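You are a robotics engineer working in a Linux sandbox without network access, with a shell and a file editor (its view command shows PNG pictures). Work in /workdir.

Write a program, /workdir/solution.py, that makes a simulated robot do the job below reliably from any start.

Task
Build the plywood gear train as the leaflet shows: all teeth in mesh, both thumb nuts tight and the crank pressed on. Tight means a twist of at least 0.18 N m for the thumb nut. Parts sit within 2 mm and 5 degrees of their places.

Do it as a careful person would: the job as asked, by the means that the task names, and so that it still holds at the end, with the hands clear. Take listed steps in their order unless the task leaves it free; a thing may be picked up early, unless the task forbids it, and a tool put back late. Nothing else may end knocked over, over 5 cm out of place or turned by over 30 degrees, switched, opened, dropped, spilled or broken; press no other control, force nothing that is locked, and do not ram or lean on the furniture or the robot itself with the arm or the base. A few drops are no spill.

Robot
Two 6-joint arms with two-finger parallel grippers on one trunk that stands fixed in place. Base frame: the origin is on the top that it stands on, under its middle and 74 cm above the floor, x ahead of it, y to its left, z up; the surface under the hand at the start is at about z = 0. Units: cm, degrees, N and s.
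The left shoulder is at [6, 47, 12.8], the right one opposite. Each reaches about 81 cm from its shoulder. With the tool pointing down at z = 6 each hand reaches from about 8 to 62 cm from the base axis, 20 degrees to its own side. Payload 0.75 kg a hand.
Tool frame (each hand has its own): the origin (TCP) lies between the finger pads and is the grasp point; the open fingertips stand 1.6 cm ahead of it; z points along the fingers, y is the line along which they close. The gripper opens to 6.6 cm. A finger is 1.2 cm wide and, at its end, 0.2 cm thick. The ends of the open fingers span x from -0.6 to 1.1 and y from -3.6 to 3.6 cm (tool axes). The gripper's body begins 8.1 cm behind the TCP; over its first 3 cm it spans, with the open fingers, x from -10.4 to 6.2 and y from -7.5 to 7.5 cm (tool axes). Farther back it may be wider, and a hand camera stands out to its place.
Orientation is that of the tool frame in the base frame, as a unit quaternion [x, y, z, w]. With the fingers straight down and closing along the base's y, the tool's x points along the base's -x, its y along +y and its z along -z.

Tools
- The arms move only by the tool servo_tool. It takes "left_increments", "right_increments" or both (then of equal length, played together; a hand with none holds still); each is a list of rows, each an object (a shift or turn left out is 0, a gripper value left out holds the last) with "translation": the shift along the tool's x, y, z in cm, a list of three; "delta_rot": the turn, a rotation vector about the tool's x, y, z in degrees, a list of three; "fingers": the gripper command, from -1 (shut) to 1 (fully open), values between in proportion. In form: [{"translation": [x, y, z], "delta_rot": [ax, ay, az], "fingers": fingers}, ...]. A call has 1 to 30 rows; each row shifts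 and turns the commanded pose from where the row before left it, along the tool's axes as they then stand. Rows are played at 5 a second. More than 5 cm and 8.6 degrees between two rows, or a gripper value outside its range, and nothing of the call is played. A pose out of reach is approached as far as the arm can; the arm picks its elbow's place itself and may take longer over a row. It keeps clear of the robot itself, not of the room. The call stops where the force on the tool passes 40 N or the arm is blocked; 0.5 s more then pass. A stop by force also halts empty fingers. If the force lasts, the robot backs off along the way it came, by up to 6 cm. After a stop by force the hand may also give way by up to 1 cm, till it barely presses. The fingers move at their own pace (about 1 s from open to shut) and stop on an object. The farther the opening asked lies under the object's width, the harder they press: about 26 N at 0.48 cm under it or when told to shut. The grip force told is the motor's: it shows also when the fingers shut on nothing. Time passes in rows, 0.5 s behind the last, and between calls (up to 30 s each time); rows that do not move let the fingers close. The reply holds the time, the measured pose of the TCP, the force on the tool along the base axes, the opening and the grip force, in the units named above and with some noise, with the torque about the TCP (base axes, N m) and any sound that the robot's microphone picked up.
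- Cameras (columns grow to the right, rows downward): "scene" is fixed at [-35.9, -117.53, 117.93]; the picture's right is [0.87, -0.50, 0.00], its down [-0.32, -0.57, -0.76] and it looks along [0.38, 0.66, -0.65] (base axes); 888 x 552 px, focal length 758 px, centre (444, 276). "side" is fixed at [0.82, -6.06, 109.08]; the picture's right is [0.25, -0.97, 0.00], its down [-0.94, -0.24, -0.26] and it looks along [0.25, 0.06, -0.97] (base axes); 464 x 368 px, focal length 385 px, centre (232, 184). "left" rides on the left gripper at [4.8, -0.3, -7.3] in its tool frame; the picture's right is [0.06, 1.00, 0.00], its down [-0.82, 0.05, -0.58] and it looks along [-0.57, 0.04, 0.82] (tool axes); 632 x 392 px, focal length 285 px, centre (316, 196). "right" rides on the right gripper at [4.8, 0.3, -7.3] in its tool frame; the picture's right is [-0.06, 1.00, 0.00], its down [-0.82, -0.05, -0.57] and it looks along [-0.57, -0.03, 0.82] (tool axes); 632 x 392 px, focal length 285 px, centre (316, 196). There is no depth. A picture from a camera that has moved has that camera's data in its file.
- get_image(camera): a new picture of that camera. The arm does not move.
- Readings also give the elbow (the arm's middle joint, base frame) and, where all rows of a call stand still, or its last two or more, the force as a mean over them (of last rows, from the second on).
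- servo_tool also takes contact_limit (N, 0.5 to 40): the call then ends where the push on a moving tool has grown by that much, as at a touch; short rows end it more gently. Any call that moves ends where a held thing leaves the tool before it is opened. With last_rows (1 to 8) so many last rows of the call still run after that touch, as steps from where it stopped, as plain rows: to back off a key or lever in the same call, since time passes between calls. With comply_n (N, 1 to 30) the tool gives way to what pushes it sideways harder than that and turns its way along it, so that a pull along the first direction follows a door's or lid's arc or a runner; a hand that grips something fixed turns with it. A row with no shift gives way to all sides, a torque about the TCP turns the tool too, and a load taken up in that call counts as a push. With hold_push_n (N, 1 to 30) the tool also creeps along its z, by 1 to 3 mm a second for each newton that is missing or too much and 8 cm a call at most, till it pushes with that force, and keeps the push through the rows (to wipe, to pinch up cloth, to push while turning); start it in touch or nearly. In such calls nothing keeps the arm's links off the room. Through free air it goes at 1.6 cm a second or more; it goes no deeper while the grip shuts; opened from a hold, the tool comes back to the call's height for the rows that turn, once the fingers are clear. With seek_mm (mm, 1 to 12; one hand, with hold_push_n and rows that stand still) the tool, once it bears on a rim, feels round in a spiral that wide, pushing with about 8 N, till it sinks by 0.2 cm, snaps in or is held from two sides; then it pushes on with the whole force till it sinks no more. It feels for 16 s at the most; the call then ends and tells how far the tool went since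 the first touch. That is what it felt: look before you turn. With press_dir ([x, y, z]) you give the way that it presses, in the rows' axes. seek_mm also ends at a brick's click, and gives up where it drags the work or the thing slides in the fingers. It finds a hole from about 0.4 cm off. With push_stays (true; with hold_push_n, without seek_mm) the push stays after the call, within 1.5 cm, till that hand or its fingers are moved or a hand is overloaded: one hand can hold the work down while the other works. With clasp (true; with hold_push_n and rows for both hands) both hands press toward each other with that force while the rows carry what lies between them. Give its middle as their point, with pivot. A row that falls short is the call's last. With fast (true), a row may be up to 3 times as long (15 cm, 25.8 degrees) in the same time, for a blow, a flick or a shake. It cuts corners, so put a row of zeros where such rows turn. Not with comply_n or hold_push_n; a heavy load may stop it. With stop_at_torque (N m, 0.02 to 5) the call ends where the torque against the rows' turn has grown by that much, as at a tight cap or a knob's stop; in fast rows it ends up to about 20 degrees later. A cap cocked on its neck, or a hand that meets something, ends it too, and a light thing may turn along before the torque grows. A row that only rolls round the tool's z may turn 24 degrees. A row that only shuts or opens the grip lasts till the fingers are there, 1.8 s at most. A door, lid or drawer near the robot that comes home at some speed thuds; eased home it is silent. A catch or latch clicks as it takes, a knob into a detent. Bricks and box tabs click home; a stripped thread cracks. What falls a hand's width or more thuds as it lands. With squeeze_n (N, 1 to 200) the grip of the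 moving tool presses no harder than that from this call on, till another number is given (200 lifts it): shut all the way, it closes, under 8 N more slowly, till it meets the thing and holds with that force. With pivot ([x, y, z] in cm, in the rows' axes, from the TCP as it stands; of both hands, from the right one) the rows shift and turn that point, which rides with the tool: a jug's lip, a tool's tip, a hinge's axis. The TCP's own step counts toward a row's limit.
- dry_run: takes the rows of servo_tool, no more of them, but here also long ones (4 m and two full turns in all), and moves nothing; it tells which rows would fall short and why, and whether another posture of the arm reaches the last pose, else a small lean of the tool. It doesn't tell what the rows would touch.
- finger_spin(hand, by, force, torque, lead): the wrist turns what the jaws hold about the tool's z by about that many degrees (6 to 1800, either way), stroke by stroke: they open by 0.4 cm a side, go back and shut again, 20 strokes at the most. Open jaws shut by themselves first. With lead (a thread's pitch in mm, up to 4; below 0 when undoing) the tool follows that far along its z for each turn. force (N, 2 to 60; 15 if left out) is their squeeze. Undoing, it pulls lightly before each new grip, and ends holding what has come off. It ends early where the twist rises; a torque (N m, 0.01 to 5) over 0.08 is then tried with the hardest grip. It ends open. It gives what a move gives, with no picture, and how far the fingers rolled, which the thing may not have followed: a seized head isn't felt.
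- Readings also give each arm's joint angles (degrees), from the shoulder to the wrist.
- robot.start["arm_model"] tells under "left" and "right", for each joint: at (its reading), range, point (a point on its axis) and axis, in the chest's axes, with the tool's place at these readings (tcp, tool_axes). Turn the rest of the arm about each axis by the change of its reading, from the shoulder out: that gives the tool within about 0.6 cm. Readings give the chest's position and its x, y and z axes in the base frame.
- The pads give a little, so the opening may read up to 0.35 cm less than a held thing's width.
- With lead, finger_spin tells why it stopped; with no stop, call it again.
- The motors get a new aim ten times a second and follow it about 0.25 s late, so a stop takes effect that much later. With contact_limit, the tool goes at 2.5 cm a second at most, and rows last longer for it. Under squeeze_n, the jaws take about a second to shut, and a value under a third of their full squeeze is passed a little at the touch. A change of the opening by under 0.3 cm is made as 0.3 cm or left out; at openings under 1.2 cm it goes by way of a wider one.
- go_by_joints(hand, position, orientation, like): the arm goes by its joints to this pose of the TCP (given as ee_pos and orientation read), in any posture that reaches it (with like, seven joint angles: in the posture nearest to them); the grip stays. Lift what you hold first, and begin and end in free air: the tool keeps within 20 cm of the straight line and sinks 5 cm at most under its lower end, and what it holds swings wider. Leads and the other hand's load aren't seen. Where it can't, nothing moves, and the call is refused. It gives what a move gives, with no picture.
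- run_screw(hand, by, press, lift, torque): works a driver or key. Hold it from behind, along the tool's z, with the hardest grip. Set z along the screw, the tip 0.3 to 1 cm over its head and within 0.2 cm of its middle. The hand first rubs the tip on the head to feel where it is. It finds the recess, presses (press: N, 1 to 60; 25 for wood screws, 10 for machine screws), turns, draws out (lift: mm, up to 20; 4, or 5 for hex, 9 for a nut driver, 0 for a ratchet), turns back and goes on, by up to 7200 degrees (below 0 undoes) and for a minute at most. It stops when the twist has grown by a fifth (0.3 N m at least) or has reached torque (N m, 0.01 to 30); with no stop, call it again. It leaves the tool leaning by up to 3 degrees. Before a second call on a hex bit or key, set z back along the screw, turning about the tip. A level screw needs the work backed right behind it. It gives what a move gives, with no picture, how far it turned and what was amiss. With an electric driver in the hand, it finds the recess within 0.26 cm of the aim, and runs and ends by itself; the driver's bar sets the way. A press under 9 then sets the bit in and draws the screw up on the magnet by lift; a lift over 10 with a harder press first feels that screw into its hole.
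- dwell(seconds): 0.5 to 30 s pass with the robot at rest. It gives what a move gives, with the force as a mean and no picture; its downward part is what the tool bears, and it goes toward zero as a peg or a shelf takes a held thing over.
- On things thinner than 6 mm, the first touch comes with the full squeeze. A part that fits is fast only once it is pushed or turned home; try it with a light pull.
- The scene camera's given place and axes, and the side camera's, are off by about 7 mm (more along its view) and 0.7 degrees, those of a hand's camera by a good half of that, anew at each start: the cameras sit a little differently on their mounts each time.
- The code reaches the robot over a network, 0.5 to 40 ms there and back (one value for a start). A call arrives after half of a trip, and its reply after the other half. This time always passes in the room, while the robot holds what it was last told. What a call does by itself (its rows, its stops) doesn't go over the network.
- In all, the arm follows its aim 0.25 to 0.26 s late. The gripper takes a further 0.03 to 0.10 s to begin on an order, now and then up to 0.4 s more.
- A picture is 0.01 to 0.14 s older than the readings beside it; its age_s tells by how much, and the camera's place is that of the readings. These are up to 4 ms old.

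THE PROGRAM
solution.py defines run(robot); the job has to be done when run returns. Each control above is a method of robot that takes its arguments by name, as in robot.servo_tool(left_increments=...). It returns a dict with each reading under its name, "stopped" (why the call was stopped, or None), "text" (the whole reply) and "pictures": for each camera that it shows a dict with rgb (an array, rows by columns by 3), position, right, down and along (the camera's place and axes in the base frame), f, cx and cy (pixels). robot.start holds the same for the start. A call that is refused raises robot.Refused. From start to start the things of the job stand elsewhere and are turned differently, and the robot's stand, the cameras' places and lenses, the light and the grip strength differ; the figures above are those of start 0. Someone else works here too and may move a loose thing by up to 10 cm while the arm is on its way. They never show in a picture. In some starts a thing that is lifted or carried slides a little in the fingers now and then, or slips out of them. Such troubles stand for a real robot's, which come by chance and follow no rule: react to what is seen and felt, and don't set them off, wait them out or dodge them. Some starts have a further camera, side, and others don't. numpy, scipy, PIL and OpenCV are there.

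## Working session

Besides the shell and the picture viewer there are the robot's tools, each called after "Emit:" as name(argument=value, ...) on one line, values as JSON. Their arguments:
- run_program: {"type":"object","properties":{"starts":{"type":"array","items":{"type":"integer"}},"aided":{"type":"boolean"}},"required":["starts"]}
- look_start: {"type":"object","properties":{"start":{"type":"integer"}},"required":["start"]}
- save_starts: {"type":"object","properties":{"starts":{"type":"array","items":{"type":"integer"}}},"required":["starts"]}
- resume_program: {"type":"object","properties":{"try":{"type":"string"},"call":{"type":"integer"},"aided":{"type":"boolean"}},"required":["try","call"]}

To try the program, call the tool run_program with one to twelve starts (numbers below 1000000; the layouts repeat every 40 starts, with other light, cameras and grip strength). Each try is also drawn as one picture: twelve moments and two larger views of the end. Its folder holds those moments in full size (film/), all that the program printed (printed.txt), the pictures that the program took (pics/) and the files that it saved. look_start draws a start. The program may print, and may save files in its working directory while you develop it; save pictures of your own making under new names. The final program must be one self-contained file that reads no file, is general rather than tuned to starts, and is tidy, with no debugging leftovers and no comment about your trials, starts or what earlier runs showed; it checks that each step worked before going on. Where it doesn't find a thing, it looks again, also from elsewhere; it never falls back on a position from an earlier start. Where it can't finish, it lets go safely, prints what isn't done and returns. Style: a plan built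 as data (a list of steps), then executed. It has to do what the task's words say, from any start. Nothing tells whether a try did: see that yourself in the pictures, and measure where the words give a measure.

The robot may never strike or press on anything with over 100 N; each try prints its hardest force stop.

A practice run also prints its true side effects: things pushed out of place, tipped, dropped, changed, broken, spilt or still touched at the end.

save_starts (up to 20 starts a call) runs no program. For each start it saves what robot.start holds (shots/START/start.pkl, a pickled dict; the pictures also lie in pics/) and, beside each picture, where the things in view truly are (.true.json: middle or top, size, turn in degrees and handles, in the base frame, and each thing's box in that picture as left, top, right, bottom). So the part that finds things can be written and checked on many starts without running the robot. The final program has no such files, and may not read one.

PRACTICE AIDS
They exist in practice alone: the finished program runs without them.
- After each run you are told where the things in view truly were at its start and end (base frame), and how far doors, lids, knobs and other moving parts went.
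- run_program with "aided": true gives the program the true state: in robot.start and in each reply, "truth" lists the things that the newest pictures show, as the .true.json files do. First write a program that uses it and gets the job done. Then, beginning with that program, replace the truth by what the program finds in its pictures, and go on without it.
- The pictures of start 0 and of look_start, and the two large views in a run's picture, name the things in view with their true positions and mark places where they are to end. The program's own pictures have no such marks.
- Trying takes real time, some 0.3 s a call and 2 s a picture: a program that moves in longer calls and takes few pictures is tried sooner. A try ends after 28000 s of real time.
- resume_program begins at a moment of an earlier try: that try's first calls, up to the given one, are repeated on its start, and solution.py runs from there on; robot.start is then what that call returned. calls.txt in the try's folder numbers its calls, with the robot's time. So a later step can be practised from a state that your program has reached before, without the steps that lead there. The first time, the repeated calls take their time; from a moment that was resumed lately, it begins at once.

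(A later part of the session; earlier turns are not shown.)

```bash
cd /workdir; cat src/p3_arm.py
```

```text
from p2_kit import *

# ---------------------------------------------------------------- the arms

UPPER_ARM, FOREARM, HAND = 30.59, 30.0, 20.0
WORTH_REVERSING = np.radians([0.2, 0.2, 0.25, 0, 0, 0.2])  # least motion for which a joint is turned back
BEARING = 9  # an upward force beyond what the joints' friction feigns
FINGERTIP = np.array([0.28, 0, 1.62])
FINGER_EDGES = (((0.77, 0.22, 1.62), (1.35, 1.39, -1.2), (1, 1, 1), 12),
                ((-0.2, -0.01, 1.62), (-1.75, 0.42, -2.7), (0, -1, 0), 16),
                ((0.77, 0, 1.62), (-0.2, -0.01, 1.62), (0, -1, 0), 6))
FINGER_HULLS = ([(0.77, 0, 1.62), (0.77, 0.22, 1.62), (-0.2, 0, 1.62), (2.0, 2.7, -4.3), (-2.6, 0.65, -5),
                 (-2, 6, -4.3), (2.0, 0.5, -4.3)],
                [(2.9, 0.5, -4.6), (2.9, 3.2, -4.6), (-2.6, 0.65, -5), (-2, 9, -5)])
# The robot's trunk and shoulders, and the room round them that the arms keep clear of by themselves.
FIXTURES, BODY_ROOM = ([(rod(*size, None), frame((x, y, 0))) for x, y, *size in posts] for posts in (
    [(0, 0, 4.6, 0, 8), (0, 0, 3, 0, 90), (6, 47, 10, 0, 2), (6, -47, 10, 0, 2), (6, 47, 6, 0, 14), (6, -47, 6, 0, 14)],
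    [(0, 0, 5.9, 0, 7), (0, 0, 4.6, 12, 18), (6, 47, 9.6, 3, 12), (6, -47, 9.6, 3, 12)]))


def on_fingers(points, opening):
    """Points given from one pad's plane, for each of the two fingers."""
    return [(np.array(points, float) + (0, opening / 2, 0)) * (1, side, 1) for side in (1, -1)]


def hand_points(opening):
    """Points on the outside of the hand, with room to spare round its body."""
    finger = [(0.28 + x * (0.5 + 0.33 * back), y * (0.25 + 0.45 * back), 1.62 - back)
              for back in (0, 0.8, 1.7, 2.7, 3.8, 5, 6.3) for x in (-1, 0, 1) for y in (0, 1)]
    rail = [(x, y, -7.2) for x in (-3.5, 0, 3.5) for y in np.linspace(-8, 8, 9)]
    housings = [(x, y, z) for x in (-11, -8.5, -6, 5, 6.8) for y in (-3.5, -1.2, 1.2, 3.5) for z in (-7.4, -11.5)]
    wrist = [(x, y, z) for x in (-4, 4) for y in (-4, 4) for z in (-16, -21)]
    return np.vstack([*on_fingers(finger, opening), rail, housings, wrist])


def camera_pose(picture):
    axes = np.array([picture["right"], picture["down"], picture["along"]]).T
    return frame(picture["position"], Rotation.from_matrix(axes).as_matrix())


class Posture:
    """How an arm stands, elbow up, to hold its tool at a pose."""

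    def __init__(self, shoulder, pose):
        tip, pointing = pose[:3, 3], pose[:3, 2]
        wrist = tip - HAND * pointing
        line = wrist - shoulder
        self.span, self.radius, self.bearing = length(line), length(line[:2]), heading(line)
        side = unit(cross(Z, line))
        cosine = (UPPER_ARM ** 2 + self.span ** 2 - FOREARM ** 2) / (2 * UPPER_ARM * self.span)
        elbow = shoulder + UPPER_ARM * rot(-side * np.arccos(min(cosine, 0.999))) @ unit(line)
        forearm = unit(wrist - elbow)
        hinge = unit(cross(forearm, pointing))
        axes = np.array([Z, side, side, forearm, hinge, pointing])
        pivots = np.array([shoulder, shoulder, elbow, wrist, wrist, wrist])
        self.jacobian = np.vstack([cross(axes, tip - pivots).T, axes.T])
        self.wrist_axes = np.array([cross(hinge, pointing), hinge, pointing]).T
        self.bend, self.twist = angle_between(forearm, pointing), angle_between(hinge, side)
        self.roll = heading(self.wrist_axes.T @ pose[:3, 0])
        # By so much friction holds each joint behind its aim; at the shoulder it grows with the load.
        self.play = np.radians([0.26, 0.14 + 0.012 * self.radius, 0.42, 0.08, 0.08, 0.22])

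    def joint_motion(self, pose, start):
        return np.linalg.solve(self.jacobian, difference(pose, start))

    def possible(self, margin=1.0):
        """Whether the arm can stand so. A plan keeps a margin that is not needed when it is carried out."""
        lengths = self.span - 16, 59.2 - self.span, self.radius - 9
        angles = self.bend - 18, 124 - self.bend, 76 - self.twist, 162 - abs(self.roll), 155 - abs(self.bearing)
        return min(lengths) > 0.8 * margin and min(angles) > 5 * margin


class Misreading:
    """Learns how far a hand truly lies from its reading: a Gaussian process over what its camera has told."""

    FIXED = np.r_[[0.4] * 3, np.radians([3] * 3), [0.4] * 3, np.radians([1, 0.7, 2, 2])]
    LOCAL = np.r_[[0.16] * 3, np.radians([0.45] * 3)]
    NOISE = np.r_[[0.02] * 3, np.radians([0.08, 0.08, 0.3])]

    def __init__(self, shoulder):
        self.shoulder, self.samples = shoulder, []

    def describe(self, pose):
        """What errors fixed in the wrist, the room and the joints do at a pose, and where it lies among others."""
        posture, basis = Posture(self.shoulder, pose), np.zeros((6, 13))
        basis[:3, :3] = basis[3:, 3:6] = posture.wrist_axes
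        basis[:3, 6:9], basis[:, 9] = np.eye(3), np.r_[cross(Z, pose[:3, 3] - 30 * X), Z]
        basis[:, 10:12], basis[3:, 12] = posture.jacobian[:, (0, 3)], posture.jacobian[3:, 3]
        return basis * self.FIXED, np.r_[pose[:3, 3] / 25, pose[:3, 2] / 0.6, posture.roll / 200]

    def kernel(self, some, others):
        (bases, spots), (other_bases, other_spots) = (map(np.array, zip(*items)) for items in (some, others))
        near = np.exp(-0.5 * np.sum((spots[:, None] - other_spots) ** 2, 2))
        return np.vstack(bases) @ np.vstack(other_bases).T + np.kron(near, np.diag(self.LOCAL ** 2))

    def learn(self, reading, true, covariance):
        noise = 2 * covariance + np.diag(self.NOISE ** 2)
        self.samples = self.samples[-60:] + [(self.describe(reading), difference(true, reading), noise)]
        self.known, errors, noises = zip(*self.samples)
        spread = self.kernel(self.known, self.known) + block_diag(*noises)
        self.weights = np.linalg.solve(spread, np.concatenate(errors))

    def at(self, pose):
        return self.kernel([self.describe(pose)], self.known) @ self.weights if self.samples else np.zeros(6)


class Arm:
    """One arm with its hand and camera. Poses are true ones unless they are called readings."""

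    def __init__(self, robot, side):
        self.robot, self.side, self.sign = robot, side, 1 if side == "left" else -1
        self.shoulder = np.array([6, 47 * self.sign, 12.8])
        self.misreading = Misreading(self.shoulder)
        self.heard = ""
        self.note(robot.start)
        self.aim, self.aim_known = self.reading, False  # what the motors were last told
        self.mount = inv(self.reading) @ camera_pose(robot.start["pictures"][side])
        self.white = np.ones(3)
        self.held, self.hold = None, None  # the part in the hand, and its pose in the tool's frame
        self.shunned = []                  # grips that have failed

    def note(self, reply):
        side = self.side
        self.reading = frame(reply[side + "_ee_pos"], Rotation.from_quat(reply[side + "_orientation"]).as_matrix())
        self.opening, self.force = reply[side + "_width"], np.array(reply[side + "_contact_force"])
        self.torque = -np.dot(reply[side + "_moment"], self.reading[:3, 2])
        self.heard += reply.get("heard", "")
        self.fell_short = "out of reach" in reply["text"]
        return reply

    @property
    def pose(self):
        return self.true_pose(self.reading)

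    @property
    def posture(self):
        return Posture(self.shoulder, self.reading)

    @property
    def leaning(self):
        return angle_between(self.pose[:3, 2], -Z) > 6

    def true_pose(self, reading):
        return nudged(reading, self.misreading.at(reading))

    def reading_for(self, pose):
        return nudged(pose, -self.misreading.at(nudged(pose, -self.misreading.at(pose))))

    def polar(self, pose):
        """A pose as bearing and distance from the shoulder, height, lean and roll."""
        offset = pose[:3, 3] - self.shoulder
        axes = turn(Z, -heading(offset)) @ pose[:3, :3] @ DOWN
        lean = unit(cross(Z, axes[:, 2])) * np.radians(angle_between(Z, axes[:, 2]))
        roll = heading(rot(-lean) @ axes[:, 0])
        roll -= 360 * round((roll + Posture(self.shoulder, pose).roll) / 360)  # the way round that the wrist takes
        return np.r_[heading(offset), length(offset[:2]), offset[2], lean[:2], roll]

    def from_polar(self, values):
        bearing, distance, height, lean_x, lean_y, roll = values
        facing = turn(Z, bearing)
        axes = facing @ rot((lean_x, lean_y, 0)) @ turn(Z, roll) @ DOWN
        return frame(self.shoulder + facing @ (distance, 0, height), axes)

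    def route(self, start, goal, step=3.6):
        """The poses on the way from start to goal, swinging about the shoulder, a row apart."""
        a, b = self.polar(start), self.polar(goal)
        change = np.abs(b - a)
        way = length([np.radians(change[0]) * max(a[1], b[1]), change[1], change[2]])
        turning = length([abs(b[0] + b[5] - a[0] - a[5]), np.degrees(length(change[3:5]))])
        count = int(max(way / step, turning / 6.6, change[0] / 6.6)) + 1
        return [self.from_polar(values) for values in np.linspace(a, b, count + 1)[1:]]

    def play(self, rows, **options):
        """Plays rows. Returns why they were stopped, if they were."""
        reply = self.note(self.robot.servo_tool(**{self.side + "_increments": rows}, **options))
        if reply["stopped"] or "hold_push_n" in options or self.fell_short:
            self.aim, self.aim_known = self.reading, False
        return reply["stopped"] or ""

    def lead(self, aims, step, opening=None):
        """Takes the motors' aim through poses, in rows of at most so many cm."""
        rows = []
        for aim in aims:
            change = difference(aim, self.aim)
            count = int(max(length(change[:3]) / step, np.degrees(length(change[3:])) / min(2.5 * step, 8))) + 1
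            for _ in range(count):
                before, self.aim = self.aim, nudged(self.aim, change / count)
                row = inv(before) @ self.aim
                rows.append({"translation": row[:3, 3].tolist(), "delta_rot": np.degrees(rotvec(row[:3, :3])).tolist()})
        if opening is not None:
            rows[0].update(finger_row(opening))
        for first in range(0, len(rows), 30):
            stopped = self.play(rows[first:first + 30])
            if stopped:
                raise Trouble(f"the {self.side} arm was stopped: {stopped}")
            if self.fell_short and max(np.divide(apart(self.reading, aims[-1]), (2, 8))) > 1:
                raise Trouble(f"the {self.side} arm cannot get where it is to go")

    def move(self, *poses, step=3.6, opening=None):
        """Goes through poses and comes to rest at the last, aiming ahead by what friction holds the joints back."""
        readings, aims = [self.reading], []
        for pose in poses:
            readings += self.route(readings[-1], self.reading_for(pose), step)
        lag = self.posture.joint_motion(self.aim, self.reading)
        for last, reading in zip(readings, readings[1:]):
            posture = Posture(self.shoulder, reading)
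            motion = posture.joint_motion(reading, last)
            lag = np.clip(np.where(np.abs(motion) > 0.001, np.sign(motion), lag), -posture.play, posture.play)
            aims.append(nudged(reading, posture.jacobian @ lag))
        self.lead(aims + aims[-1:] * int(step > 1.2), 4.8, opening)
        if apart(readings[0], readings[-1])[0] > (8 if self.aim_known else 1.8):
            self.aim, self.aim_known = nudged(self.reading, posture.jacobian @ (0.8 * lag)), True

    def shift(self, vector, step=1.0):
        self.move(shifted(self.pose, vector), step=step)

    def roll(self, degrees, per_row=23.0, **options):
        """Turns the last joint alone. Returns why it was stopped, if it was."""
        count, self.aim = int(abs(degrees) / per_row) + 1, spun(self.aim, degrees)
        return self.play([{"delta_rot": [0, 0, degrees / count]}] * count, **options)

    def push(self, newtons, rocking=0, **options):
        """Presses straight down, rocking about the vertical by so many degrees either way."""
        down, ways = -self.pose[2, :3], [0, 0] + [1] * 5 + [-1] * 10 + [1] * 5 + [0] * 3 if rocking else [0] * 10
        rows = [{"delta_rot": (rocking / 5 * way * down).tolist()} for way in ways]
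        self.play(rows, hold_push_n=newtons, press_dir=down.tolist(), **options)

    def touch_down(self):
        """Sinks till the hand or its load meets something."""
        self.play([{"translation": (-0.5 * self.pose[2, :3]).tolist()}] * 30, contact_limit=10)

    def inch(self, pose, point):
        """A small step that brings a point of the tool to where a pose would put it.

        The big joints have much play. Where one would have to turn back by little, the wrist does its part."""
        posture, goal = self.posture, self.reading_for(pose)
        motion, lag = (posture.joint_motion(other, self.reading) for other in (goal, self.aim))
        used = (motion * lag > 0.4 * np.abs(motion) * posture.play) | (np.abs(motion) >= WORTH_REVERSING)
        effect = posture.jacobian.copy()
        effect[:3] += cross(effect[3:].T, self.reading[:3, :3] @ point).T
        effect *= np.array([[30], [30], [6], [90], [90], [150]])
        motion, wanted = np.zeros(6), effect @ motion
        motion[used] = 0.9 * np.linalg.lstsq(effect[:, used], wanted, rcond=None)[0]
        way, most = np.sign(motion) * (np.abs(motion) > 0.0005), posture.play + np.radians(0.5)
        lag = np.clip(np.where(way, way * np.maximum(way * lag, posture.play), lag), -most, most)
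        self.lead([nudged(self.reading, posture.jacobian @ joints) for joints in (lag, lag + motion)], 1.5)

    def error(self, pose, points, upward):
        """How far points that ride with the tool lie from where a pose would put them, with a weight for height."""
        return np.linalg.norm((carry(pose, points) - carry(self.pose, points)) * (1, 1, upward), axis=1).max()

    def settle(self, pose, points, near, upward=0.3):
        """Corrects the free hand's pose till the points lie near their places, asking less with each try.

        Fingertips that are felt to bear on something stay higher. Returns how far off the points stay."""
        if max(np.divide(apart(pose, self.pose), (1.2, 5))) > 1:
            self.move(pose, step=0.6)
        for allowed in near * np.linspace(1, 2.5, 7):
            if self.force[2] > BEARING:
                pose = shifted(pose, Z * (np.clip((self.pose - pose)[2, 3], 0, 0.15) + 0.08))
            LOG('  settle', round(self.error(pose, points, upward), 3), difference(self.pose, pose) * [1, 1, 1, 57, 57, 57])  # DEV
            if self.error(pose, points, upward) < allowed:
                break
            before, posture = self.reading, self.posture
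            self.inch(pose, np.mean(points, axis=0))
            # A joint that has just moved trails its aim by its play.
            motion, lag = posture.joint_motion(self.reading, before), posture.joint_motion(self.aim, self.reading)
            lag = np.where(np.abs(motion) > 0.0015, np.sign(motion) * posture.play, lag)
            self.aim = nudged(self.reading, posture.jacobian @ lag)
        return self.error(pose, points, upward)

    def relax(self):
        """Takes the motors' aim to where the hand is, so that it neither presses nor creeps."""
        self.lead([self.reading], 0.5)

    def set_fingers(self, opening):
        self.play([finger_row(opening)])

    def photograph(self):
        picture = self.robot.get_image(camera=self.side)["pictures"][self.side]
        return Shot(picture, self.reading, self.opening)

    def view_of(self, shot):
        tool = self.true_pose(shot.reading)
        view = View(shot.picture, self.white, tool @ self.mount)
        for hull in FINGER_HULLS:
            for points in on_fingers(hull, shot.opening):
                view.cover(carry(tool, points))
        return view

    def refit_hold(self, shot):
        """Sees how the part lies in the hand, also after it has slid. Returns whether it is there."""
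        view, body = self.view_of(shot).seen_from(self.mount), self.held.kind.body
        fit = fit_body(view, body, self.hold, [0.3, 0.08, 0.25, 1, 3, 3], (16, 8, 4, 3))
        if fit.support < 0.7:
            slides = [frame(FINGERTIP + (x, 0, z), turn(Y, tilt)) @ frame(-FINGERTIP)
                      for x, z, tilt in product((-0.4, 0, 0.4), (0, 0.5), (-12, 0, 12))]
            fits = [fit_body(view, body, slide @ self.hold, [0.3, 0.08, 0.3, 1, 6, 4], (12, 6, 3)) for slide in slides]
            fit = max(fit, *fits, key=lambda other: other.support + 0.08 * (other is fit))
        DEBUG("hold", view, fit, None)  # DEV
        LOG('  hold', fit.count, round(fit.support, 2), difference(fit.pose, self.hold) * [1, 1, 1, 57, 57, 57])  # DEV
        if fit.support > 0.5:
            self.hold = fit.pose
        return fit.support > 0.5

    def calibrate(self, shots):
        """Takes the camera's white from the table top, and its place on the hand from the fingers' edges."""
        table = np.array([[(x, y, 0) for x in range(8, 50)] for y in range(-40, 40)], float)
        greys = []
        for view in map(self.view_of, shots):
            pixels = view.pixels(table)
            greys.append(view.colours(pixels)[view.shows(pixels)])
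        self.white = self.white * np.median(np.vstack(greys), axis=0)
        at_camera, fits = frame(self.mount[:3, 3]), []
        for shot in shots:
            lines = [(start, end, np.multiply(out, (1, side, 1)), count) for *ends, out, count in FINGER_EDGES
                     for (start, end), side in zip(on_fingers(ends, shot.opening), (1, -1))]
            view, model = View(shot.picture, self.white, self.mount), [([Lines(lines, "black")], inv(at_camera), False)]
            fits.append(Fit(view, model, at_camera, [0.5, 0.5, 0.5, 0.25, 0.25, 0.25], (40, 22, 10, 4, 3)))
        best = max(fit.support for fit in fits)
        if best < 0.6:
            raise Trouble(f"the {self.side} camera does not show its fingers")
        step = np.median([difference(fit.pose, at_camera) for fit in fits if fit.support > best - 0.1], axis=0)
        self.mount = at_camera @ inv(nudged(at_camera, step)) @ self.mount


@dataclass
class Shot:
    picture: dict
    reading: np.ndarray
    opening: float


def finger_row(opening):
    return {"fingers": float(np.clip(2 * opening / FULL_OPENING - 1, -1, 1))}
```

```bash
cd /workdir; cat src/p6_job.py
```

```text
from p5_ways import *

# ---------------------------------------------------------------- the job


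@dataclass
class Step:
    """Something to do with a part on a peg. Its seat is the height of its underside above the plate."""
    action: str
    part: str
    peg: str
    seat: float = 0.0
    tilts: tuple = (0, 10, 20, -12)  # of the hand that mounts it
    spin: float = None               # the way it faces on the plate, if that is given
    mesh: tuple = None               # its teeth, the gear that they engage, and that gear's teeth
    threaded: bool = False

    def __str__(self):
        return f"{self.action} the {self.part} on the {self.peg}"


PLAN = [
    Step("mount", "short spacer", "middle axle"),
    Step("mount", "tall spacer", "right axle"),
    Step("mount", "yellow gear", "left axle"),
    Step("mount", "blue gear", "front axle", mesh=(14, "yellow gear", 20)),
    Step("mount", "green gear", "middle axle", 1.1, mesh=(20, "yellow gear", 10)),
    Step("mount", "red gear", "right axle", 2.2, mesh=(18, "green gear", 10)),
    Step("mount", "pillar", "left stud"),
    Step("mount", "pillar", "right stud"),
    Step("mount", "bridge", "studs", 4.1, tilts=(0, 10, 20, 30), spin=0),
    Step("mount", "thumb nut", "left stud", 4.7, tilts=(0,), threaded=True),
    Step("tighten", "thumb nut", "left stud", 4.7),
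    Step("mount", "thumb nut", "right stud", 4.7, tilts=(0,), threaded=True),
    Step("tighten", "thumb nut", "right stud", 4.7),
    Step("mount", "crank", "shaft", 3.05, tilts=(0, 10), spin=-90),
    Step("press", "crank", "shaft", 3.05, spin=-90),
]

# Where the left hand looks from, as x, y, yaw and tilt; the right hand mirrors it.
LOOKOUTS = [(28, 48, -85, 0), (29, 35, -85, 0), (28, 22, -80, 0), (24, 9, -80, 0), (12, 24, 0, -12)]
MORE_LOOKOUTS = [(44, 42, 0, 8), (44, 22, 0, 8), (32, 16, 0, 0), (20, 12, 0, 0), (14, 6, -80, 0), (4, 22, -70, 0),
                 (4, 30, -80, -12), (24, 40, 0, -12), (32, 54, 0, -12), (24, 34, 80, -12)]
PARKING = (28, 47, 0, 0)
SEATED, TIGHT = 0.08, 0.21  # twists of a nut in N m, beyond the wrist's friction
SWING = 150                 # the wrist rolls so far to either side in a stroke
PITCH = 0.1                 # of the studs' thread


class Job:
    def __init__(self, robot):
        self.robot, self.bench = robot, Bench()
        self.arms = [Arm(robot, side) for side in ("left", "right")]
        self.out = list(self.arms)  # the arms that are not parked

    # ------------------------------------------------------------ getting about

    def station(self, arm, stop, height):
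        x, y, yaw, tilt = stop
        return frame((x, y * arm.sign, height), attitude(yaw * arm.sign, tilt))

    def park(self, arm):
        arm.move(*way_to(arm, self.station(arm, PARKING, 22), self.bench.obstacles()))
        self.out.remove(arm)

    def travel(self, arm, goal, **options):
        for other in [other for other in self.out if other is not arm]:
            self.park(other)
        self.out = [arm]
        arm.move(*way_to(arm, goal, self.bench.obstacles()), **options)

    def look(self, arm):
        """The view from where a hand stands. The hand learns from it where it is and how it holds its part."""
        shot = arm.photograph()
        if arm.held and not arm.refit_hold(shot):
            raise Trouble(f"the {arm.held.kind.name} is not in the hand as it should be")
        return self.bench.locate(arm, shot)

    # ------------------------------------------------------------ finding things

    def tour(self, arm, stops):
        for stop in stops:
            self.travel(arm, self.station(arm, stop, 26), opening=FULL_OPENING)
            yield arm.photograph()

    def survey(self):
        bench, shots = self.bench, {}
        for arm in self.arms[::-1]:
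            shots[arm] = list(self.tour(arm, LOOKOUTS))
            arm.calibrate(shots[arm])
        bench.find_plate(shots)
        if bench.plate is None:
            for arm in self.arms:
                shots[arm] += self.tour(arm, MORE_LOOKOUTS[2:5])
            bench.find_plate(shots)
        if bench.plate is None:
            raise Trouble("the plate was not found")
        views = [bench.locate(arm, shot) for arm in self.arms for shot in shots[arm]]
        bench.find_leaflet(views)
        for view in views:
            bench.register(view)
        self.search(MORE_LOOKOUTS)
        LOG('survey', bench.plate[:2, 3], [(p.kind.name, p.pose[:3, 3].round(1).tolist(), round(float(p.trust), 2)) for p in bench.loose])  # DEV

    def search(self, stops):
        """Looks from one place after another for as long as a part is missing."""
        for arm in sorted(self.arms, key=lambda arm: arm not in self.out):
            for stop in stops:
                if not self.bench.missing():
                    return
                LOG('search', [k.name for k in self.bench.missing()])  # DEV
                self.travel(arm, self.station(arm, stop, 26), opening=FULL_OPENING)
                self.bench.register(self.look(arm))

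    def look_round(self, arm):
        """Looks for what is missing, first from several sides about the place where a hand is."""
        for part in self.bench.noted:
            part.trust = min(part.trust, 0.3 + 0.1 * part.trust)
        tools = [frame(arm.pose[:3, 3] * (1, 1, 0) + turn(Z, yaw) @ (-7, 0, 21), attitude(yaw, tilt))
                 for yaw in range(0, 360, 30) for tilt in (-6, 12)]
        while tools:
            cost, k = cheapest(arm, tools, FULL_OPENING, self.bench.obstacles())
            if not np.isfinite(cost):
                break
            self.travel(arm, tools[k], opening=FULL_OPENING)
            self.bench.register(self.look(arm))
            tools = [tool for tool in tools if self.bench.missing() and apart(tool, tools[k])[1] > 80]
        self.search(LOOKOUTS + MORE_LOOKOUTS)

    # ------------------------------------------------------------ taking and setting down

    def check_on(self, arm, part, tool):
        """Looks where exactly a part lies that a hand is about to take with some pose of its tool."""
        if not self.bench.refit(self.look(arm), part):
            self.bench.forget(part)
            arm.shunned.append(tool)
            raise Trouble(f"the {part.kind.name} is no longer where it was")

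    def take(self, transfer):
        """Takes a part up. Returns False if it turns out to lie so that a new plan is needed."""
        arm, part, bench = transfer.arm, transfer.part, self.bench
        pinch, planned = transfer.pinch, replace(part)
        _, tool = transfer.grip(bench.obstacles(part))
        self.travel(arm, backed(tool, BACK_OFF), opening=pinch.opening)
        self.check_on(arm, part, tool)
        cost, tool = transfer.grip(bench.obstacles(part))
        if not np.isfinite(cost) or not part.lies_like(planned):
            return False
        arm.move(backed(tool, 4), tool, step=1.5)
        self.check_on(arm, part, tool)
        if not part.lies_like(planned):
            arm.move(backed(tool, BACK_OFF), step=2)
            return False
        tool = min(grips(part, pinch, transfer.tilt), key=lambda grip: apart(grip, tool)[1])
        if arm.settle(tool, [FINGERTIP], 0.12, upward=0.6) < 0.4:
            arm.set_fingers(0)
        LOG('  closed', arm.opening, pinch.width)  # DEV
        if abs(arm.opening - pinch.width + 0.15) > 0.5:
            arm.set_fingers(pinch.opening)
            arm.shunned.append(tool)
            raise Trouble(f"the hand did not get hold of the {part.kind.name}")
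        arm.held, arm.hold = part, part.hold_in(arm.pose, pinch)
        bench.forget(part)
        bench.forget(planned)
        arm.shift(2 * Z)
        return True

    def let_go(self, arm):
        part = arm.held
        arm.set_fingers(min(arm.opening + 1.5, FULL_OPENING))
        part.pose, arm.held = arm.pose @ arm.hold, None
        return part

    def choose(self, arm, goals):
        """The goal to which a hand brings its part most easily."""
        cost, k = cheapest(arm, [goal @ inv(arm.hold) for goal in goals], min(arm.opening + 1.5, FULL_OPENING),
                           self.bench.obstacles(), [carry(arm.hold, arm.held.kind.points)], margin=0)
        if not np.isfinite(cost):
            raise Trouble(f"the {arm.side} hand cannot get there with the {arm.held.kind.name}")
        return goals[k]

    def set_down(self, arm, goals):
        goal = self.choose(arm, goals)
        self.travel(arm, shifted(goal, 2.5 * Z) @ inv(arm.hold))
        shot = arm.photograph()
        arm.refit_hold(shot)
        self.bench.locate(arm, shot)
        arm.move(shifted(goal, -0.05 * Z) @ inv(arm.hold), step=0.8)
        part = self.let_go(arm)
        part.pose = levelled(part.pose)
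        part.pose = shifted(part.pose, Z * (Part(part.kind, goal).floor - part.floor))
        self.bench.lay(part)
        arm.move(backed(arm.pose, BACK_OFF), step=2)

    # ------------------------------------------------------------ mounting

    def goals(self, step):
        """The poses in which a step's part may end."""
        seat = self.bench.plate @ frame((*PEGS[step.peg][:2], step.seat))
        if step.spin is not None:
            return [spun(seat, step.spin)]
        if not step.mesh:
            return [spun(seat, spin) for spin in range(0, 360, 12)]
        teeth, name, other_teeth = step.mesh
        other = inv(seat) @ next(part.pose for part in self.bench.mounted if part.kind.name == name)
        towards = heading(other[:3, 3])
        phase = (towards + 180 - heading(other[:3, 0])) * other_teeth / 360
        return [spun(seat, towards + (k + phase - 0.5) * 360 / teeth) for k in range(teeth)]

    def aim(self, arm, step, height, slack=0.0):
        """The pose of the tool that holds its part at a height over the plate, in line with the nearest goal.

        Within slack of that line the part stays where it is."""
        held = arm.pose @ arm.hold
        goal = min(self.goals(step), key=lambda goal: apart(goal, held)[1])
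        if not arm.held.kind.period:
            goal = spun(goal, heading(inv(goal)[:3, :3] @ held[:3, 0]))
        aside = (held - goal)[:3, 3] * (1, 1, 0)
        return shifted(goal, unit(aside) * min(length(aside), slack) + Z * (height - step.seat)) @ inv(arm.hold)

    def height(self, arm):
        """Of the held part's underside over the plate."""
        return (arm.pose @ arm.hold)[2, 3] - PLATE_TOP

    def sink(self, arm, step, height):
        """Inches the held part down past a height, as long as it follows. Returns whether it gets there."""
        for k in range(4):
            before = self.height(arm)
            slack = 0.12 * (before < PEGS[step.peg][2] - 0.3)
            arm.inch(self.aim(arm, step, max(height - 0.35, before - 0.75), slack), arm.hold[:3, 3])
            LOG('  sink', round(self.height(arm) - height, 2), (arm.pose @ arm.hold)[:2, 3] - self.goals(step)[0][:2, 3], arm.force)  # DEV
            if self.height(arm) < height or k and self.height(arm) > before - 0.12:
                break
        return self.height(arm) < height

    def seen_level(self, arm):
        """Whether the held part is seen to be level, as it is when a peg is in its bore."""
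        self.look(arm)
        LOG('  level', round(angle_between((arm.pose @ arm.hold)[:3, 2], Z), 1), round(self.height(arm), 2))  # DEV
        return angle_between((arm.pose @ arm.hold)[:3, 2], Z) < 6

    def thread(self, arm, step, feel):
        """Tries to get the held part onto its peg's tip, with feel also by feeling round. Returns whether it is on."""
        tip = PEGS[step.peg][2]
        entered = tip - (0.3 if step.threaded else 0.5)
        arm.move(self.aim(arm, step, tip + 0.7), step=0.6)
        self.look(arm)
        arm.settle(self.aim(arm, step, tip + 0.35), carry(arm.hold, arm.held.kind.points), 0.08)
        if not self.sink(arm, step, entered) and feel and self.seen_level(arm) and self.height(arm) > entered + 0.1:
            arm.push(6, seek_mm=3)
            LOG('  seek', round(self.height(arm) - tip, 2), (arm.pose @ arm.hold)[:2, 3] - self.goals(step)[0][:2, 3])  # DEV
        aside = length((arm.pose @ arm.hold - self.goals(step)[0])[:2, 3])
        return self.seen_level(arm) and self.height(arm) < entered + 0.1 and aside < 0.9

    def lower(self, arm, step):
        """Lowers the held part along its peg. Returns whether it gets to its seat.

        Teeth that land on teeth, and a second bore that lands on its stud, are rocked in about the bore that is on."""
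        arm.move(self.aim(arm, step, step.seat + (1.0 if step.mesh else 0.4)), step=0.6)
        if step.mesh:
            self.look(arm)
            arm.settle(self.aim(arm, step, step.seat + 0.95, 0.12), carry(arm.hold, arm.held.kind.points), 0.1, 0.15)
        if self.sink(arm, step, step.seat + 0.2):
            return True
        if self.seen_level(arm) and self.height(arm) > step.seat + 0.2:
            bores = carry(arm.hold, arm.held.kind.bores)
            lowest = bores[carry(arm.pose, bores)[:, 2].argmin()]
            arm.push(5, rocking=6 if step.mesh or len(bores) > 1 else 0, pivot=lowest.tolist())
            LOG('  pushed', round(self.height(arm) - step.seat, 2))  # DEV
        return self.seen_level(arm) and self.height(arm) < step.seat + 0.25

    def place(self, arm, step):
        """Brings the held part to its seat, a nut onto its thread. Returns whether it is then seen to sit there."""
        tip = PEGS[step.peg][2]
        for attempt in range(7):
            goal = self.choose(arm, self.goals(step))
            self.travel(arm, shifted(goal, Z * (tip + 2.2 - step.seat)) @ inv(arm.hold))
            self.look(arm)
            arm.heard = ""
            if self.thread(arm, step, attempt and step.peg != "studs") and (step.threaded or self.lower(arm, step)):
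                break
            LOG('RETRY', step)  # DEV
            arm.shift(Z * (tip + 1.5 - self.height(arm)), step=0.6)
        else:
            raise Trouble(f"the {step.part} does not go onto the {step.peg}")
        if step.threaded and not arm.leaning:
            arm.roll(SWING - arm.posture.roll, 12, stop_at_torque=SEATED)
        self.let_go(arm)
        arm.shift(Z * max(tip + 1 - step.seat, 3), step=1.5)
        return self.accept(arm, step)

    def accept(self, arm, step):
        """Takes note of the part that was left on a step's peg. Returns whether it is seen to sit right."""
        bench, kind, seat = self.bench, KINDS[step.part], self.goals(step)[0]
        seen = bench.inspect(self.look(arm), kind, seat)
        if seen is None:
            raise Trouble(f"the {step.part} is not to be seen on the {step.peg}")
        askew = step.spin is not None and apart(levelled(seen), seat)[1] > 3.5
        if askew or seen[2, 3] - seat[2, 3] > (0.85 if step.threaded else 0.25):
            bench.lay(Part(kind, seen))
            return False
        bench.mounted.append(Part(kind, frame((seen if step.threaded else seat)[:3, 3], levelled(seen)[:3, :3])))
        bench.stirred.discard(kind)
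        return True

    def mount(self, step):
        """Brings a step's part to its seat or nearer to it. Returns whether the step is done."""
        bench, goals = self.bench, self.goals(step)
        parts = [part for part in bench.loose if part.kind.name == step.part]
        plans = (plan_transfer(self.arms, part, goals, step.tilts, bench.obstacles(part))
                 for part in sorted(parts, key=lambda part: -part.pose[1, 3]))
        transfer = next(filter(None, plans), None)
        if transfer is None:
            for part in parts:
                bench.forget(part)
            raise Trouble(f"no way was found to bring the {step.part}" if parts else f"the {step.part} was not found")
        LOG('transfer', step.part, stance(transfer.part.pose), transfer.part.pose[:3, 3].round(1), transfer.arm.side, transfer.tilt, transfer.pinch.width, round(transfer.cost, 1), transfer.goals is goals)  # DEV
        if not self.take(transfer):
            return False
        if transfer.goals is goals:
            return self.place(transfer.arm, step)
        self.set_down(transfer.arm, transfer.goals)
        return False

    # ------------------------------------------------------------ fastening

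    def reach_over(self, step):
        """Brings a hand over the part that is mounted on a step's peg. Returns the arm and the part."""
        seat = self.goals(step)[0]
        part = min((part for part in self.bench.mounted if part.kind.name == step.part),
                   key=lambda part: apart(part.pose, seat)[0])
        options = [(arm, *Transfer(arm, part, pinch).grip(self.bench.obstacles(part)))
                   for arm, pinch in product(self.arms, part.pinches)]
        arm, _, tool = min(options, key=lambda option: option[1] + 3 * (option[0] not in self.out))
        if length((tool - arm.pose)[:2, 3]) > 1.5 or arm.leaning:
            self.travel(arm, backed(tool, 3), opening=part.kind.pinches[0].opening)
            self.look(arm)
        return arm, part

    def rise_and_check(self, arm, step, part):
        """Returns whether a part that a hand has worked on is seen to be down on its seat."""
        arm.shift(3 * Z)
        seat = frame(self.goals(step)[0][:3, 3], part.pose[:3, :3])
        seen = self.bench.inspect(self.look(arm), part.kind, seat)
        if seen is None:
            raise Trouble(f"the {step.part} is not to be seen on the {step.peg}")
        part.pose = levelled(seen)
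        return seen[2, 3] - seat[2, 3] < 0.15

    def regrip(self, arm, nut, careful):
        """Rolls the open hand back and takes the nut anew. Returns the friction that was felt in the wrist."""
        pinch = nut.kind.pinches[0]
        arm.set_fingers(pinch.opening)
        if careful:
            arm.shift(Z * max(0.0, nut.pose[2, 3] + 2 - carry(arm.pose, FINGERTIP)[2]))
        arm.roll(-30 * round((SWING + arm.posture.roll) / 30))
        friction = abs(arm.torque)
        if careful:
            self.look(arm)
        grip = frame(nut.pose[:3, 3] + Z * (FINGERTIP[2] + 0.5), attitude(heading(-arm.pose[:3, 0])))
        if arm.settle(grip, [FINGERTIP], 0.13, upward=0.9) > 0.35:
            arm.shift(2 * Z)
            self.look(arm)
            arm.settle(grip, [FINGERTIP], 0.13, upward=0.9)
        arm.set_fingers(0)
        arm.relax()
        return friction

    def twist(self, arm, friction):
        """Turns a nut that has met its seat on in small steps. Returns the twist that it has borne."""
        twists, width = [0.0, 0.0], arm.opening
        while len(twists) < 20 and max(twists[:-4], default=0) < 0.12 and arm.opening > width - 0.15:
            arm.roll(4, 2.5)
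            twists.append(arm.torque - friction)
            LOG('   twist', round(arm.torque, 2), round(arm.posture.roll, 1), arm.opening)  # DEV
        return sorted(twists)[-2]

    def tighten(self, step):
        """Runs a nut down stroke by stroke and twists it. Returns whether it is felt and seen to be tight."""
        (arm, nut), frictions, seated = self.reach_over(step), [], False
        for stroke in range(16):
            slipped = arm.opening < nut.kind.pinches[0].width - 0.3
            frictions.append(self.regrip(arm, nut, slipped or not stroke))
            if not seated:
                seated = "torque" in arm.roll(SWING - arm.posture.roll, 12, stop_at_torque=SEATED)
                LOG('  stroke', round(carry(arm.pose, FINGERTIP)[2] - 6.5, 2), round(arm.torque, 2), round(frictions[-1], 2), round(arm.posture.roll), arm.opening, self.robot.log[-1][2][arm.side + '_grip_force'], bool(seated))  # DEV
                nut.pose[2, 3] = max(PLATE_TOP + step.seat, nut.pose[2, 3] - PITCH * SWING / 180)
                continue
            twist = self.twist(arm, np.median(frictions))
            LOG('  twisted', round(twist, 2), np.median(frictions))  # DEV
            if twist > TIGHT:
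                arm.set_fingers(nut.kind.pinches[0].opening)
                return self.rise_and_check(arm, step, nut)
            seated = twist > SEATED
        raise Trouble(f"the {step.part} does not come tight")

    def press(self, step):
        """Presses on the crank's hub with a fingertip either side of the shaft. Returns whether it is home."""
        arm, crank = self.reach_over(step)
        axes = attitude(heading(-arm.pose[:3, 0]))
        on_hub = frame(carry(crank.pose, Z * crank.kind.body[0].span[1]) - axes @ FINGERTIP, axes)
        arm.settle(shifted(on_hub, Z), [FINGERTIP], 0.3, upward=1)
        arm.set_fingers(1.55)
        self.look(arm)
        arm.settle(shifted(on_hub, 0.3 * Z), [FINGERTIP], 0.07)
        for _ in range(2):
            arm.inch(shifted(on_hub, -0.1 * Z), FINGERTIP)
        LOG('  on hub', carry(inv(crank.pose), carry(arm.pose, FINGERTIP)), arm.force, arm.opening)  # DEV
        for newtons in (15, 22, 30):
            arm.push(newtons)
            LOG('  press', newtons, carry(inv(crank.pose), carry(arm.pose, FINGERTIP)), arm.force, arm.opening, arm.heard)  # DEV
            if "snap" in arm.heard:
                break
        return self.rise_and_check(arm, step, crank) and "snap" in arm.heard

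    # ------------------------------------------------------------ carrying out a step

    def free_hand(self):
        """The working hand comes up and puts what it still holds aside or, for want of room, back. Returns its arm."""
        arm = self.out[-1]
        arm.play([{}] * 3)
        if arm.opening < 0.8:
            arm.held = None
        if not arm.held:
            arm.set_fingers(min(arm.opening + 1, FULL_OPENING))
            arm.roll(np.clip(arm.posture.roll, -SWING, SWING) - arm.posture.roll)
            arm.move(backed(arm.pose, np.clip(TRAVEL - arm.pose[2, 3], 0, BACK_OFF)), step=1.5)
        arm.shift(Z * max(0.0, TRAVEL + 3 - arm.pose[2, 3]))
        if arm.held:
            part, obstacles = Part(arm.held.kind, arm.pose @ arm.hold), self.bench.obstacles()
            spots = free_spots(part, part.pose, [arm], obstacles)
            self.set_down(arm, [pose for spot in spots[:6] for pose in lying_poses(part, spot)] or [arm.held.pose])
        return arm

    def recover(self, step):
        """Sees how things stand after trouble. Returns whether the step's part has ended on its seat after all."""
        arm = self.free_hand()
        if step.action == "mount" and length((arm.pose - self.goals(step)[0])[:2, 3]) < 5:
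            with suppress(Trouble):
                return self.accept(arm, step)
        self.look_round(arm)
        return False

    def perform(self, step):
        troubles, upset = 0, False
        for _ in range(22):
            try:
                if self.recover(step) if upset else getattr(self, step.action)(step):
                    return
                upset = False
            except Trouble as trouble:
                LOG('TROUBLE', trouble)  # DEV
                troubles, upset = troubles + 1, True
                if troubles > 7:
                    raise
        raise Trouble(f"the {step.part} does not stay in its place")

    def withdraw(self):
        """Frees and parks the hands."""
        with suppress(Exception):
            self.free_hand()
        for arm in list(self.out):
            with suppress(Trouble, self.robot.Refused):
                if arm.held:
                    arm.touch_down()
                    self.let_go(arm)
                self.park(arm)


def run(robot):
    job, to_do = Job(robot), list(PLAN)
    try:
        job.survey()
        while to_do:
            job.perform(to_do[0])
            to_do.pop(0)
    except Exception as trouble:
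        LOG(__import__('traceback').format_exc())  # DEV
        print(f"Stopped, because {trouble}. Not done:", "; ".join(map(str, to_do)))
    job.withdraw()
```

```bash
cd /workdir; cat src/p4_bench.py
```

```text
from p3_arm import *

# ---------------------------------------------------------------- what lies where

NEEDED = {"pillar": 2, "thumb nut": 2}


class Bench:
    """What the cameras have shown of the plate, the leaflet and the parts."""

    def __init__(self):
        self.plate = self.leaflet = self.rest = None
        self.noted, self.loose, self.mounted = [], [], []
        self.stirred = set()  # kinds of which a loose part has been moved, and so may have fallen

    def obstacles(self, but=None):
        solids = FIXTURES + [item for part in self.loose + self.mounted if part is not but for item in part.solids]
        for body, pose in ((PLATE + PLATE_TABS, self.plate), (LEAFLET, self.leaflet), (BRIDGE_REST, self.rest)):
            solids += placed(body, pose) if pose is not None else []
        return solids

    def find_plate(self, shots):
        """Finds the plate from each arm's shots, and with it how each hand is misread."""
        sights, guesses = [], [list(plate_guesses(list(map(arm.view_of, shots[arm])))) for arm in shots]
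        for arm, tried in zip(shots, (guesses, guesses[::-1])):
            for shot, guess in product(shots[arm], sum(tried, [])):
                if sights and sights[-1][1] is shot.reading:
                    continue
                tip = frame(shot.reading[:3, 3])
                model = inv(tip) @ guess
                fit = Fit(arm.view_of(shot), [(PLATE, model, False)], tip, [2, 2, 0.7, 4, 4, 4], (40, 24, 12, 6, 3))
                DEBUG("plate0", fit.view, fit, None)  # DEV
                if fit.support > 0.7 and fit.count > 380:
                    sights.append((arm, shot.reading, fit.pose @ model, fit.covariance))
        if {sight[0] for sight in sights} != set(shots):
            return
        first = sights[0][2]
        plate = frame((*first[:2, 3], PLATE_TOP), turn(Z, heading(first[:3, 0])))
        # What the turned wrists do not explain is an error in the plate's place.
        rows, errors, weights = [np.diag([0.15] * 3 + [20] * 6)], [np.zeros(9)], np.r_[[3] * 3, [120] * 3]
        for arm, reading, seen, _ in sights:
            row = np.zeros((6, 9))
            row[:2, :2], row[:, 2] = np.eye(2), np.r_[cross(Z, reading[:3, 3] - plate[:3, 3]), Z]
            column = 3 + 3 * list(shots).index(arm)
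            row[3:, column:column + 3] = Posture(arm.shoulder, reading).wrist_axes
            rows.append(row * weights[:, None])
            errors.append(difference(plate @ inv(seen) @ reading, reading) * weights)
        x, y, yaw = np.linalg.lstsq(np.vstack(rows), np.concatenate(errors), rcond=None)[0][:3]
        self.plate = nudged(plate, np.array([-x, -y, 0, 0, 0, -yaw]))
        for arm, reading, seen, covariance in sights:
            arm.misreading.learn(reading, self.plate @ inv(seen) @ reading, covariance)

    def find_leaflet(self, views):
        patch = find_patch(views, "paper", 0, 3, 42, but=placed(PLATE[:1], self.plate))
        if patch is not None:
            self.leaflet = patch @ frame((-1.5, 0, 0))

    def locate(self, arm, shot):
        """The view of a shot, set right by the plate and what is mounted on it if enough of them shows."""
        view, tool = arm.view_of(shot), arm.true_pose(shot.reading)
        tip, held = frame(tool[:3, 3]), placed(arm.held.kind.body, tool @ arm.hold) if arm.held else []
        model = [(PLATE, inv(tip) @ self.plate, False)]
        model += [(part.kind.body, inv(tip) @ part.pose, 0 < part.kind.period < 360) for part in self.mounted]
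        fit = Fit(view, model, tip, [0.4, 0.4, 0.4, 1, 1, 1], (14, 7, 3), held)
        if fit.support < 0.65:
            wider = [Fit(view, model, shifted(tip, 0.7 * way), [0.5, 0.5, 0.4, 1.5, 1.5, 2.5], (24, 12, 6, 3), held)
                     for way in (X, Y, -X, -Y)]
            fit = max([fit] + [other for other in wider if other.support > 0.78], key=lambda other: other.merit)
        DEBUG("locate", view, fit, None)  # DEV
        if fit.support < 0.5 or fit.count < 50:
            return view
        LOG('  locate', fit.count, round(fit.support, 2), difference(tip, fit.pose) * [1, 1, 1, 57, 57, 57], np.degrees(fit.spins[abs(fit.spins) > 0.002]))  # DEV
        for part, spin in zip(self.mounted, fit.spins[1:]):
            if length(part.pose[:3, 3] - view.eye) < 24:
                part.pose = spun(part.pose, np.degrees(spin))
        correction = tip @ inv(fit.pose)
        arm.misreading.learn(shot.reading, correction @ tool, fit.covariance)
        return view.seen_from(correction @ view.pose)

    def ground(self, view, pixel, height):
        """Where a mark so high above the plate or the table lies."""
        point = view.on_level(pixel, PLATE_TOP + height)
        if PLATE[0].room(carry(inv(self.plate), [point]) * (1, 1, 0) - Z * 0.5)[0] < 0:
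            return point
        return view.on_level(pixel, height)

    def guesses(self, view, kind, pixel, area):
        """The poses worth trying for a part whose first mark is a patch in the picture."""
        colours, marks = zip(*kind.marks)
        steps = np.arange(-7, 8) * 0.08 * np.sqrt(kind.patch) / 2
        shifts = np.array([(x, y, 0) for x in steps for y in steps])
        for rest in kind.rests + kind.spills * (kind in self.stirred):
            point = self.ground(view, pixel, carry(rest, marks[0])[2])
            local = carry(inv(view.pose), point)
            size = area * local[2] ** 3 / length(local) / view.f ** 2 / kind.patch
            if not (0.3 < size < 2.0 and -4 < point[0] < 68 and abs(point[1]) < 64 and length(local) < 60):
                continue
            if hidden(np.array([point, (*point[:2], PLATE_TOP + 0.3)]), view.eye, self.backdrop(), 0.1).any():
                continue
            spins = np.arange(0, (kind.period or 1) if stance(rest) else 360, 4.5 if stance(rest) or marks[1:] else 20)
            poses = [frame(axes=turn(Z, spin)) @ rest for spin in spins]
            poses = [shifted(pose, point - carry(pose, marks[0])) for pose in poses]
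            points = np.array([carry(pose, marks) for pose in poses])[:, None] + shifts[:, None]
            scores = np.mean([view.vote(points[:, :, k], colour) for k, colour in enumerate(colours)], axis=0)
            scores -= 0.05 * np.linalg.norm(shifts, axis=1)
            best = scores.max(1)
            for k in np.argsort(-best) if len(spins) < 20 else np.argsort(-best)[:9:3]:
                if best[k] > 0.12:
                    yield shifted(poses[k], shifts[scores[k].argmax()])

    def backdrop(self):
        """Solids whose colours could be taken for a loose part's."""
        solids = FIXTURES + placed(PLATE[1:], self.plate) + [item for part in self.mounted for item in part.solids]
        return solids + (placed(LEAFLET, shifted(self.leaflet, X)) if self.leaflet is not None else [])

    def propped(self, kind, fits, best):
        """The best of some fits, or a clearly better one in which a part that may have fallen lies askew."""
        if kind not in self.stirred or best.support > 0.8:
            return best
        starts = [fit.pose for fit in sorted(fits, key=lambda fit: -fit.merit)[:4]]
        tips = [np.zeros(6), *(np.r_[0.6 * Z, 0.2 * axis] for axis in (X, Y, -X, -Y))]
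        fits = [fit_body(best.view, kind.body, nudged(pose, tip), [1, 1, 1, 10, 10, 8], (12, 8, 5, 3), best.blockers)
                for pose, tip in product(starts, tips)]
        fits = [fit for fit in fits if abs(Part(kind, fit.pose).floor - Part(kind, best.pose).floor) < 0.6]
        return max([best] + fits, key=lambda fit: fit.merit * (1.3 if fit is best else 1))

    def sightings(self, view, kinds):
        """What looks like loose parts of these kinds in a view. Where two kinds suit, both are trusted less."""
        found, blockers = [], placed(PLATE, self.plate) + [item for part in self.mounted for item in part.solids]
        for kind in kinds:
            for pixel, area in view.blobs(kind.marks[0][0]):
                fits = []
                for guess in self.guesses(view, kind, pixel, area):
                    reach = int(np.clip(0.9 * view.f / length(guess[:3, 3] - view.eye), 5, 16))
                    fits.append(fit_body(view, kind.body, guess, [0.8, 0.8, 0.25, 1, 1, 8], (reach, 4), blockers))
                if fits:
                    best = self.propped(kind, fits, max(fits, key=lambda fit: fit.merit))
                    fit = fit_body(view, kind.body, best.pose, [0.5, 0.5, 0.15, 0.7, 0.7, 5], (4, 3), blockers)
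                    DEBUG('sight', view, fit, kind)  # DEV
                    if convincing(fit):
                        found.append(Part(kind, fit.pose, fit.support - length(fit.pose[:3, 3] - view.eye) / 100))
        rivals = [max((other.trust for other in found if other.kind is not part.kind and overlap(part, other)),
                      default=-1) for part in found]
        return [replace(part, trust=part.trust - 1.5 * max(0, rival + 0.2 - part.trust))
                for part, rival in zip(found, rivals)]

    def tumbles(self, part):
        """The other ways in which a part might lie at its place."""
        mark = part.kind.marks[0][1]
        middle = carry(part.pose, mark) * (1, 1, 0) + Z * PLATE_TOP * (part.floor > 1.5)
        for rest, spin in product(part.kind.rests + part.kind.spills, range(0, 360, 24)):
            pose = frame(axes=turn(Z, spin)) @ rest
            yield shifted(pose, middle - carry(pose, mark) * (1, 1, 0))

    def refit(self, view, part):
        """Looks for a loose part close to where it is thought to lie. Returns whether it is there."""
        kind, blockers = part.kind, self.obstacles(but=part)[len(FIXTURES):]
        blockers = [(solid, pose) for solid, pose in blockers if length(pose[:3, 3] - part.pose[:3, 3]) < 15]
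        poses = [spun(part.pose, spin) for spin in wrap(np.arange(0, kind.period % 360 or 1, 6), kind.period or 360)]
        slack, reaches = [0.8, 0.8, 0.3, 1, 1, 5], (20, 10, 4)
        fits = [fit_body(view, kind.body, pose, slack, reaches, blockers) for pose in poses]
        if not any(map(convincing, fits)):
            fits += [fit_body(view, kind.body, shifted(pose, 0.7 * way), slack, reaches, blockers)
                     for pose, way in product(poses, (X, Y, -X, -Y))]
        best = max(fits, key=lambda fit: fit.merit)
        if kind in self.stirred and kind.spills:
            fits += [fit_body(view, kind.body, pose, [0.8, 0.8, 0.3, 2, 2, 10], reaches, blockers)
                     for pose in self.tumbles(part)]
        best = self.propped(kind, fits, max(fits, key=lambda fit: fit.merit * (1.15 if fit is best else 1)))
        fit = fit_body(view, kind.body, best.pose, [0.4, 0.4, 0.3, 1, 1, 4], (5, 3), blockers)
        DEBUG("refit", view, fit, kind)  # DEV
        LOG('  refit', stance(fit.pose), fit.count, round(fit.support, 2), difference(fit.pose, part.pose) * [1, 1, 1, 57, 57, 57], fit.pose[:3, 3])  # DEV
        if not convincing(fit) or abs(Part(kind, fit.pose).floor - part.floor) > 0.8:
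            return False
        swapped = kind.reversible and fit.pose[:3, 2] @ part.pose[:3, 2] < -0.5
        part.pose = fit.pose @ kind.end_for_end if swapped else fit.pose
        return True

    def inspect(self, view, kind, seat):
        """The pose of a part that sits at or above its seat, or None if the view does not show it there."""
        others = [part for part in self.mounted if part.kind is not kind or apart(part.pose, seat)[0] > 3]
        blockers = placed(PLATE, self.plate) + [item for part in others for item in part.solids]
        spins = wrap(np.arange(0, kind.period % 360 or 1, 9), kind.period or 360)
        fits = [fit_body(view, kind.body, shifted(spun(seat, spin), rise * Z), [0.08, 0.08, 0.4, 1, 1, 6], (10, 5, 3),
                         blockers) for rise in (0, 0.6, 1.2) for spin in spins]
        fit = max(fits, key=lambda fit: fit.support)
        DEBUG("inspect", view, fit, kind)  # DEV
        LOG('  inspect', fit.count, round(fit.support, 2), difference(fit.pose, seat) * [1, 1, 1, 57, 57, 57])  # DEV
        return fit.pose if fit.support > 0.55 and fit.count > 25 else None

    def wanted(self):
        """How many parts of each kind are yet to be mounted."""
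        counts = {kind: NEEDED.get(name, 1) - sum(part.kind is kind for part in self.mounted)
                  for name, kind in KINDS.items()}
        return {kind: count for kind, count in counts.items() if count > 0}

    def missing(self):
        """The kinds of which fewer parts have been seen well than are wanted."""
        seen = [part.kind for part in self.loose if part.trust > 0.2]
        return [kind for kind, count in self.wanted().items() if seen.count(kind) < count]

    def register(self, view):
        """Takes note of the loose parts in a view."""
        self.noted += self.sightings(view, self.wanted())
        self.sort_out()

    def sort_out(self):
        """Takes the best seen of all that was noted to be the loose parts, as far as they have room."""
        wanted, self.loose = self.wanted(), []
        for part in sorted(self.noted, key=lambda part: -part.trust - 0.04 * part.kind.radius):
            if wanted.get(part.kind) and not any(overlap(part, other) for other in self.loose):
                wanted[part.kind] -= 1
                self.loose.append(part)
                if part.kind.name == "bridge" and (self.rest is None or abs(part.floor - 1.4) < 0.3):
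                    self.rest = part.pose

    def lay(self, part):
        """Takes note of a part that a hand has let go."""
        self.noted.append(replace(part, trust=1.0))
        self.sort_out()

    def forget(self, part):
        """Strikes out all sightings of a part at its place."""
        self.stirred.add(part.kind)
        self.noted = [other for other in self.noted if not (other.kind is part.kind and overlap(part, other))]
        self.loose = [other for other in self.loose if other in self.noted]


def plate_guesses(views):
    """The two likeliest poses of the plate, going by its colour."""
    tried = []
    for _ in range(2):
        patch = find_patch(views, "plate", PLATE_TOP, 15.4, 27, but=tried)
        if patch is not None:
            guess = patch @ frame((2.5, -0.5, 0))
            tried = placed(PLATE[:1], guess)
            yield guess


def convincing(fit):
    return fit.count > 22 and fit.support > (0.6 if fit.count < 100 else 0.5)


def overlap(part, other):
    """Whether two parts would lie in each other."""
    for a, b in ((part, other), (other, part)):
        middle = carry(b.pose, [b.kind.marks[0][1]])
        for solid, pose in a.solids:
            level = middle * (1, 1, 0) + Z * carry(pose, Z * np.mean(solid.span))[2]
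            if solid.room(carry(inv(pose), level))[0] < 0.7:
                return True
    return False
```

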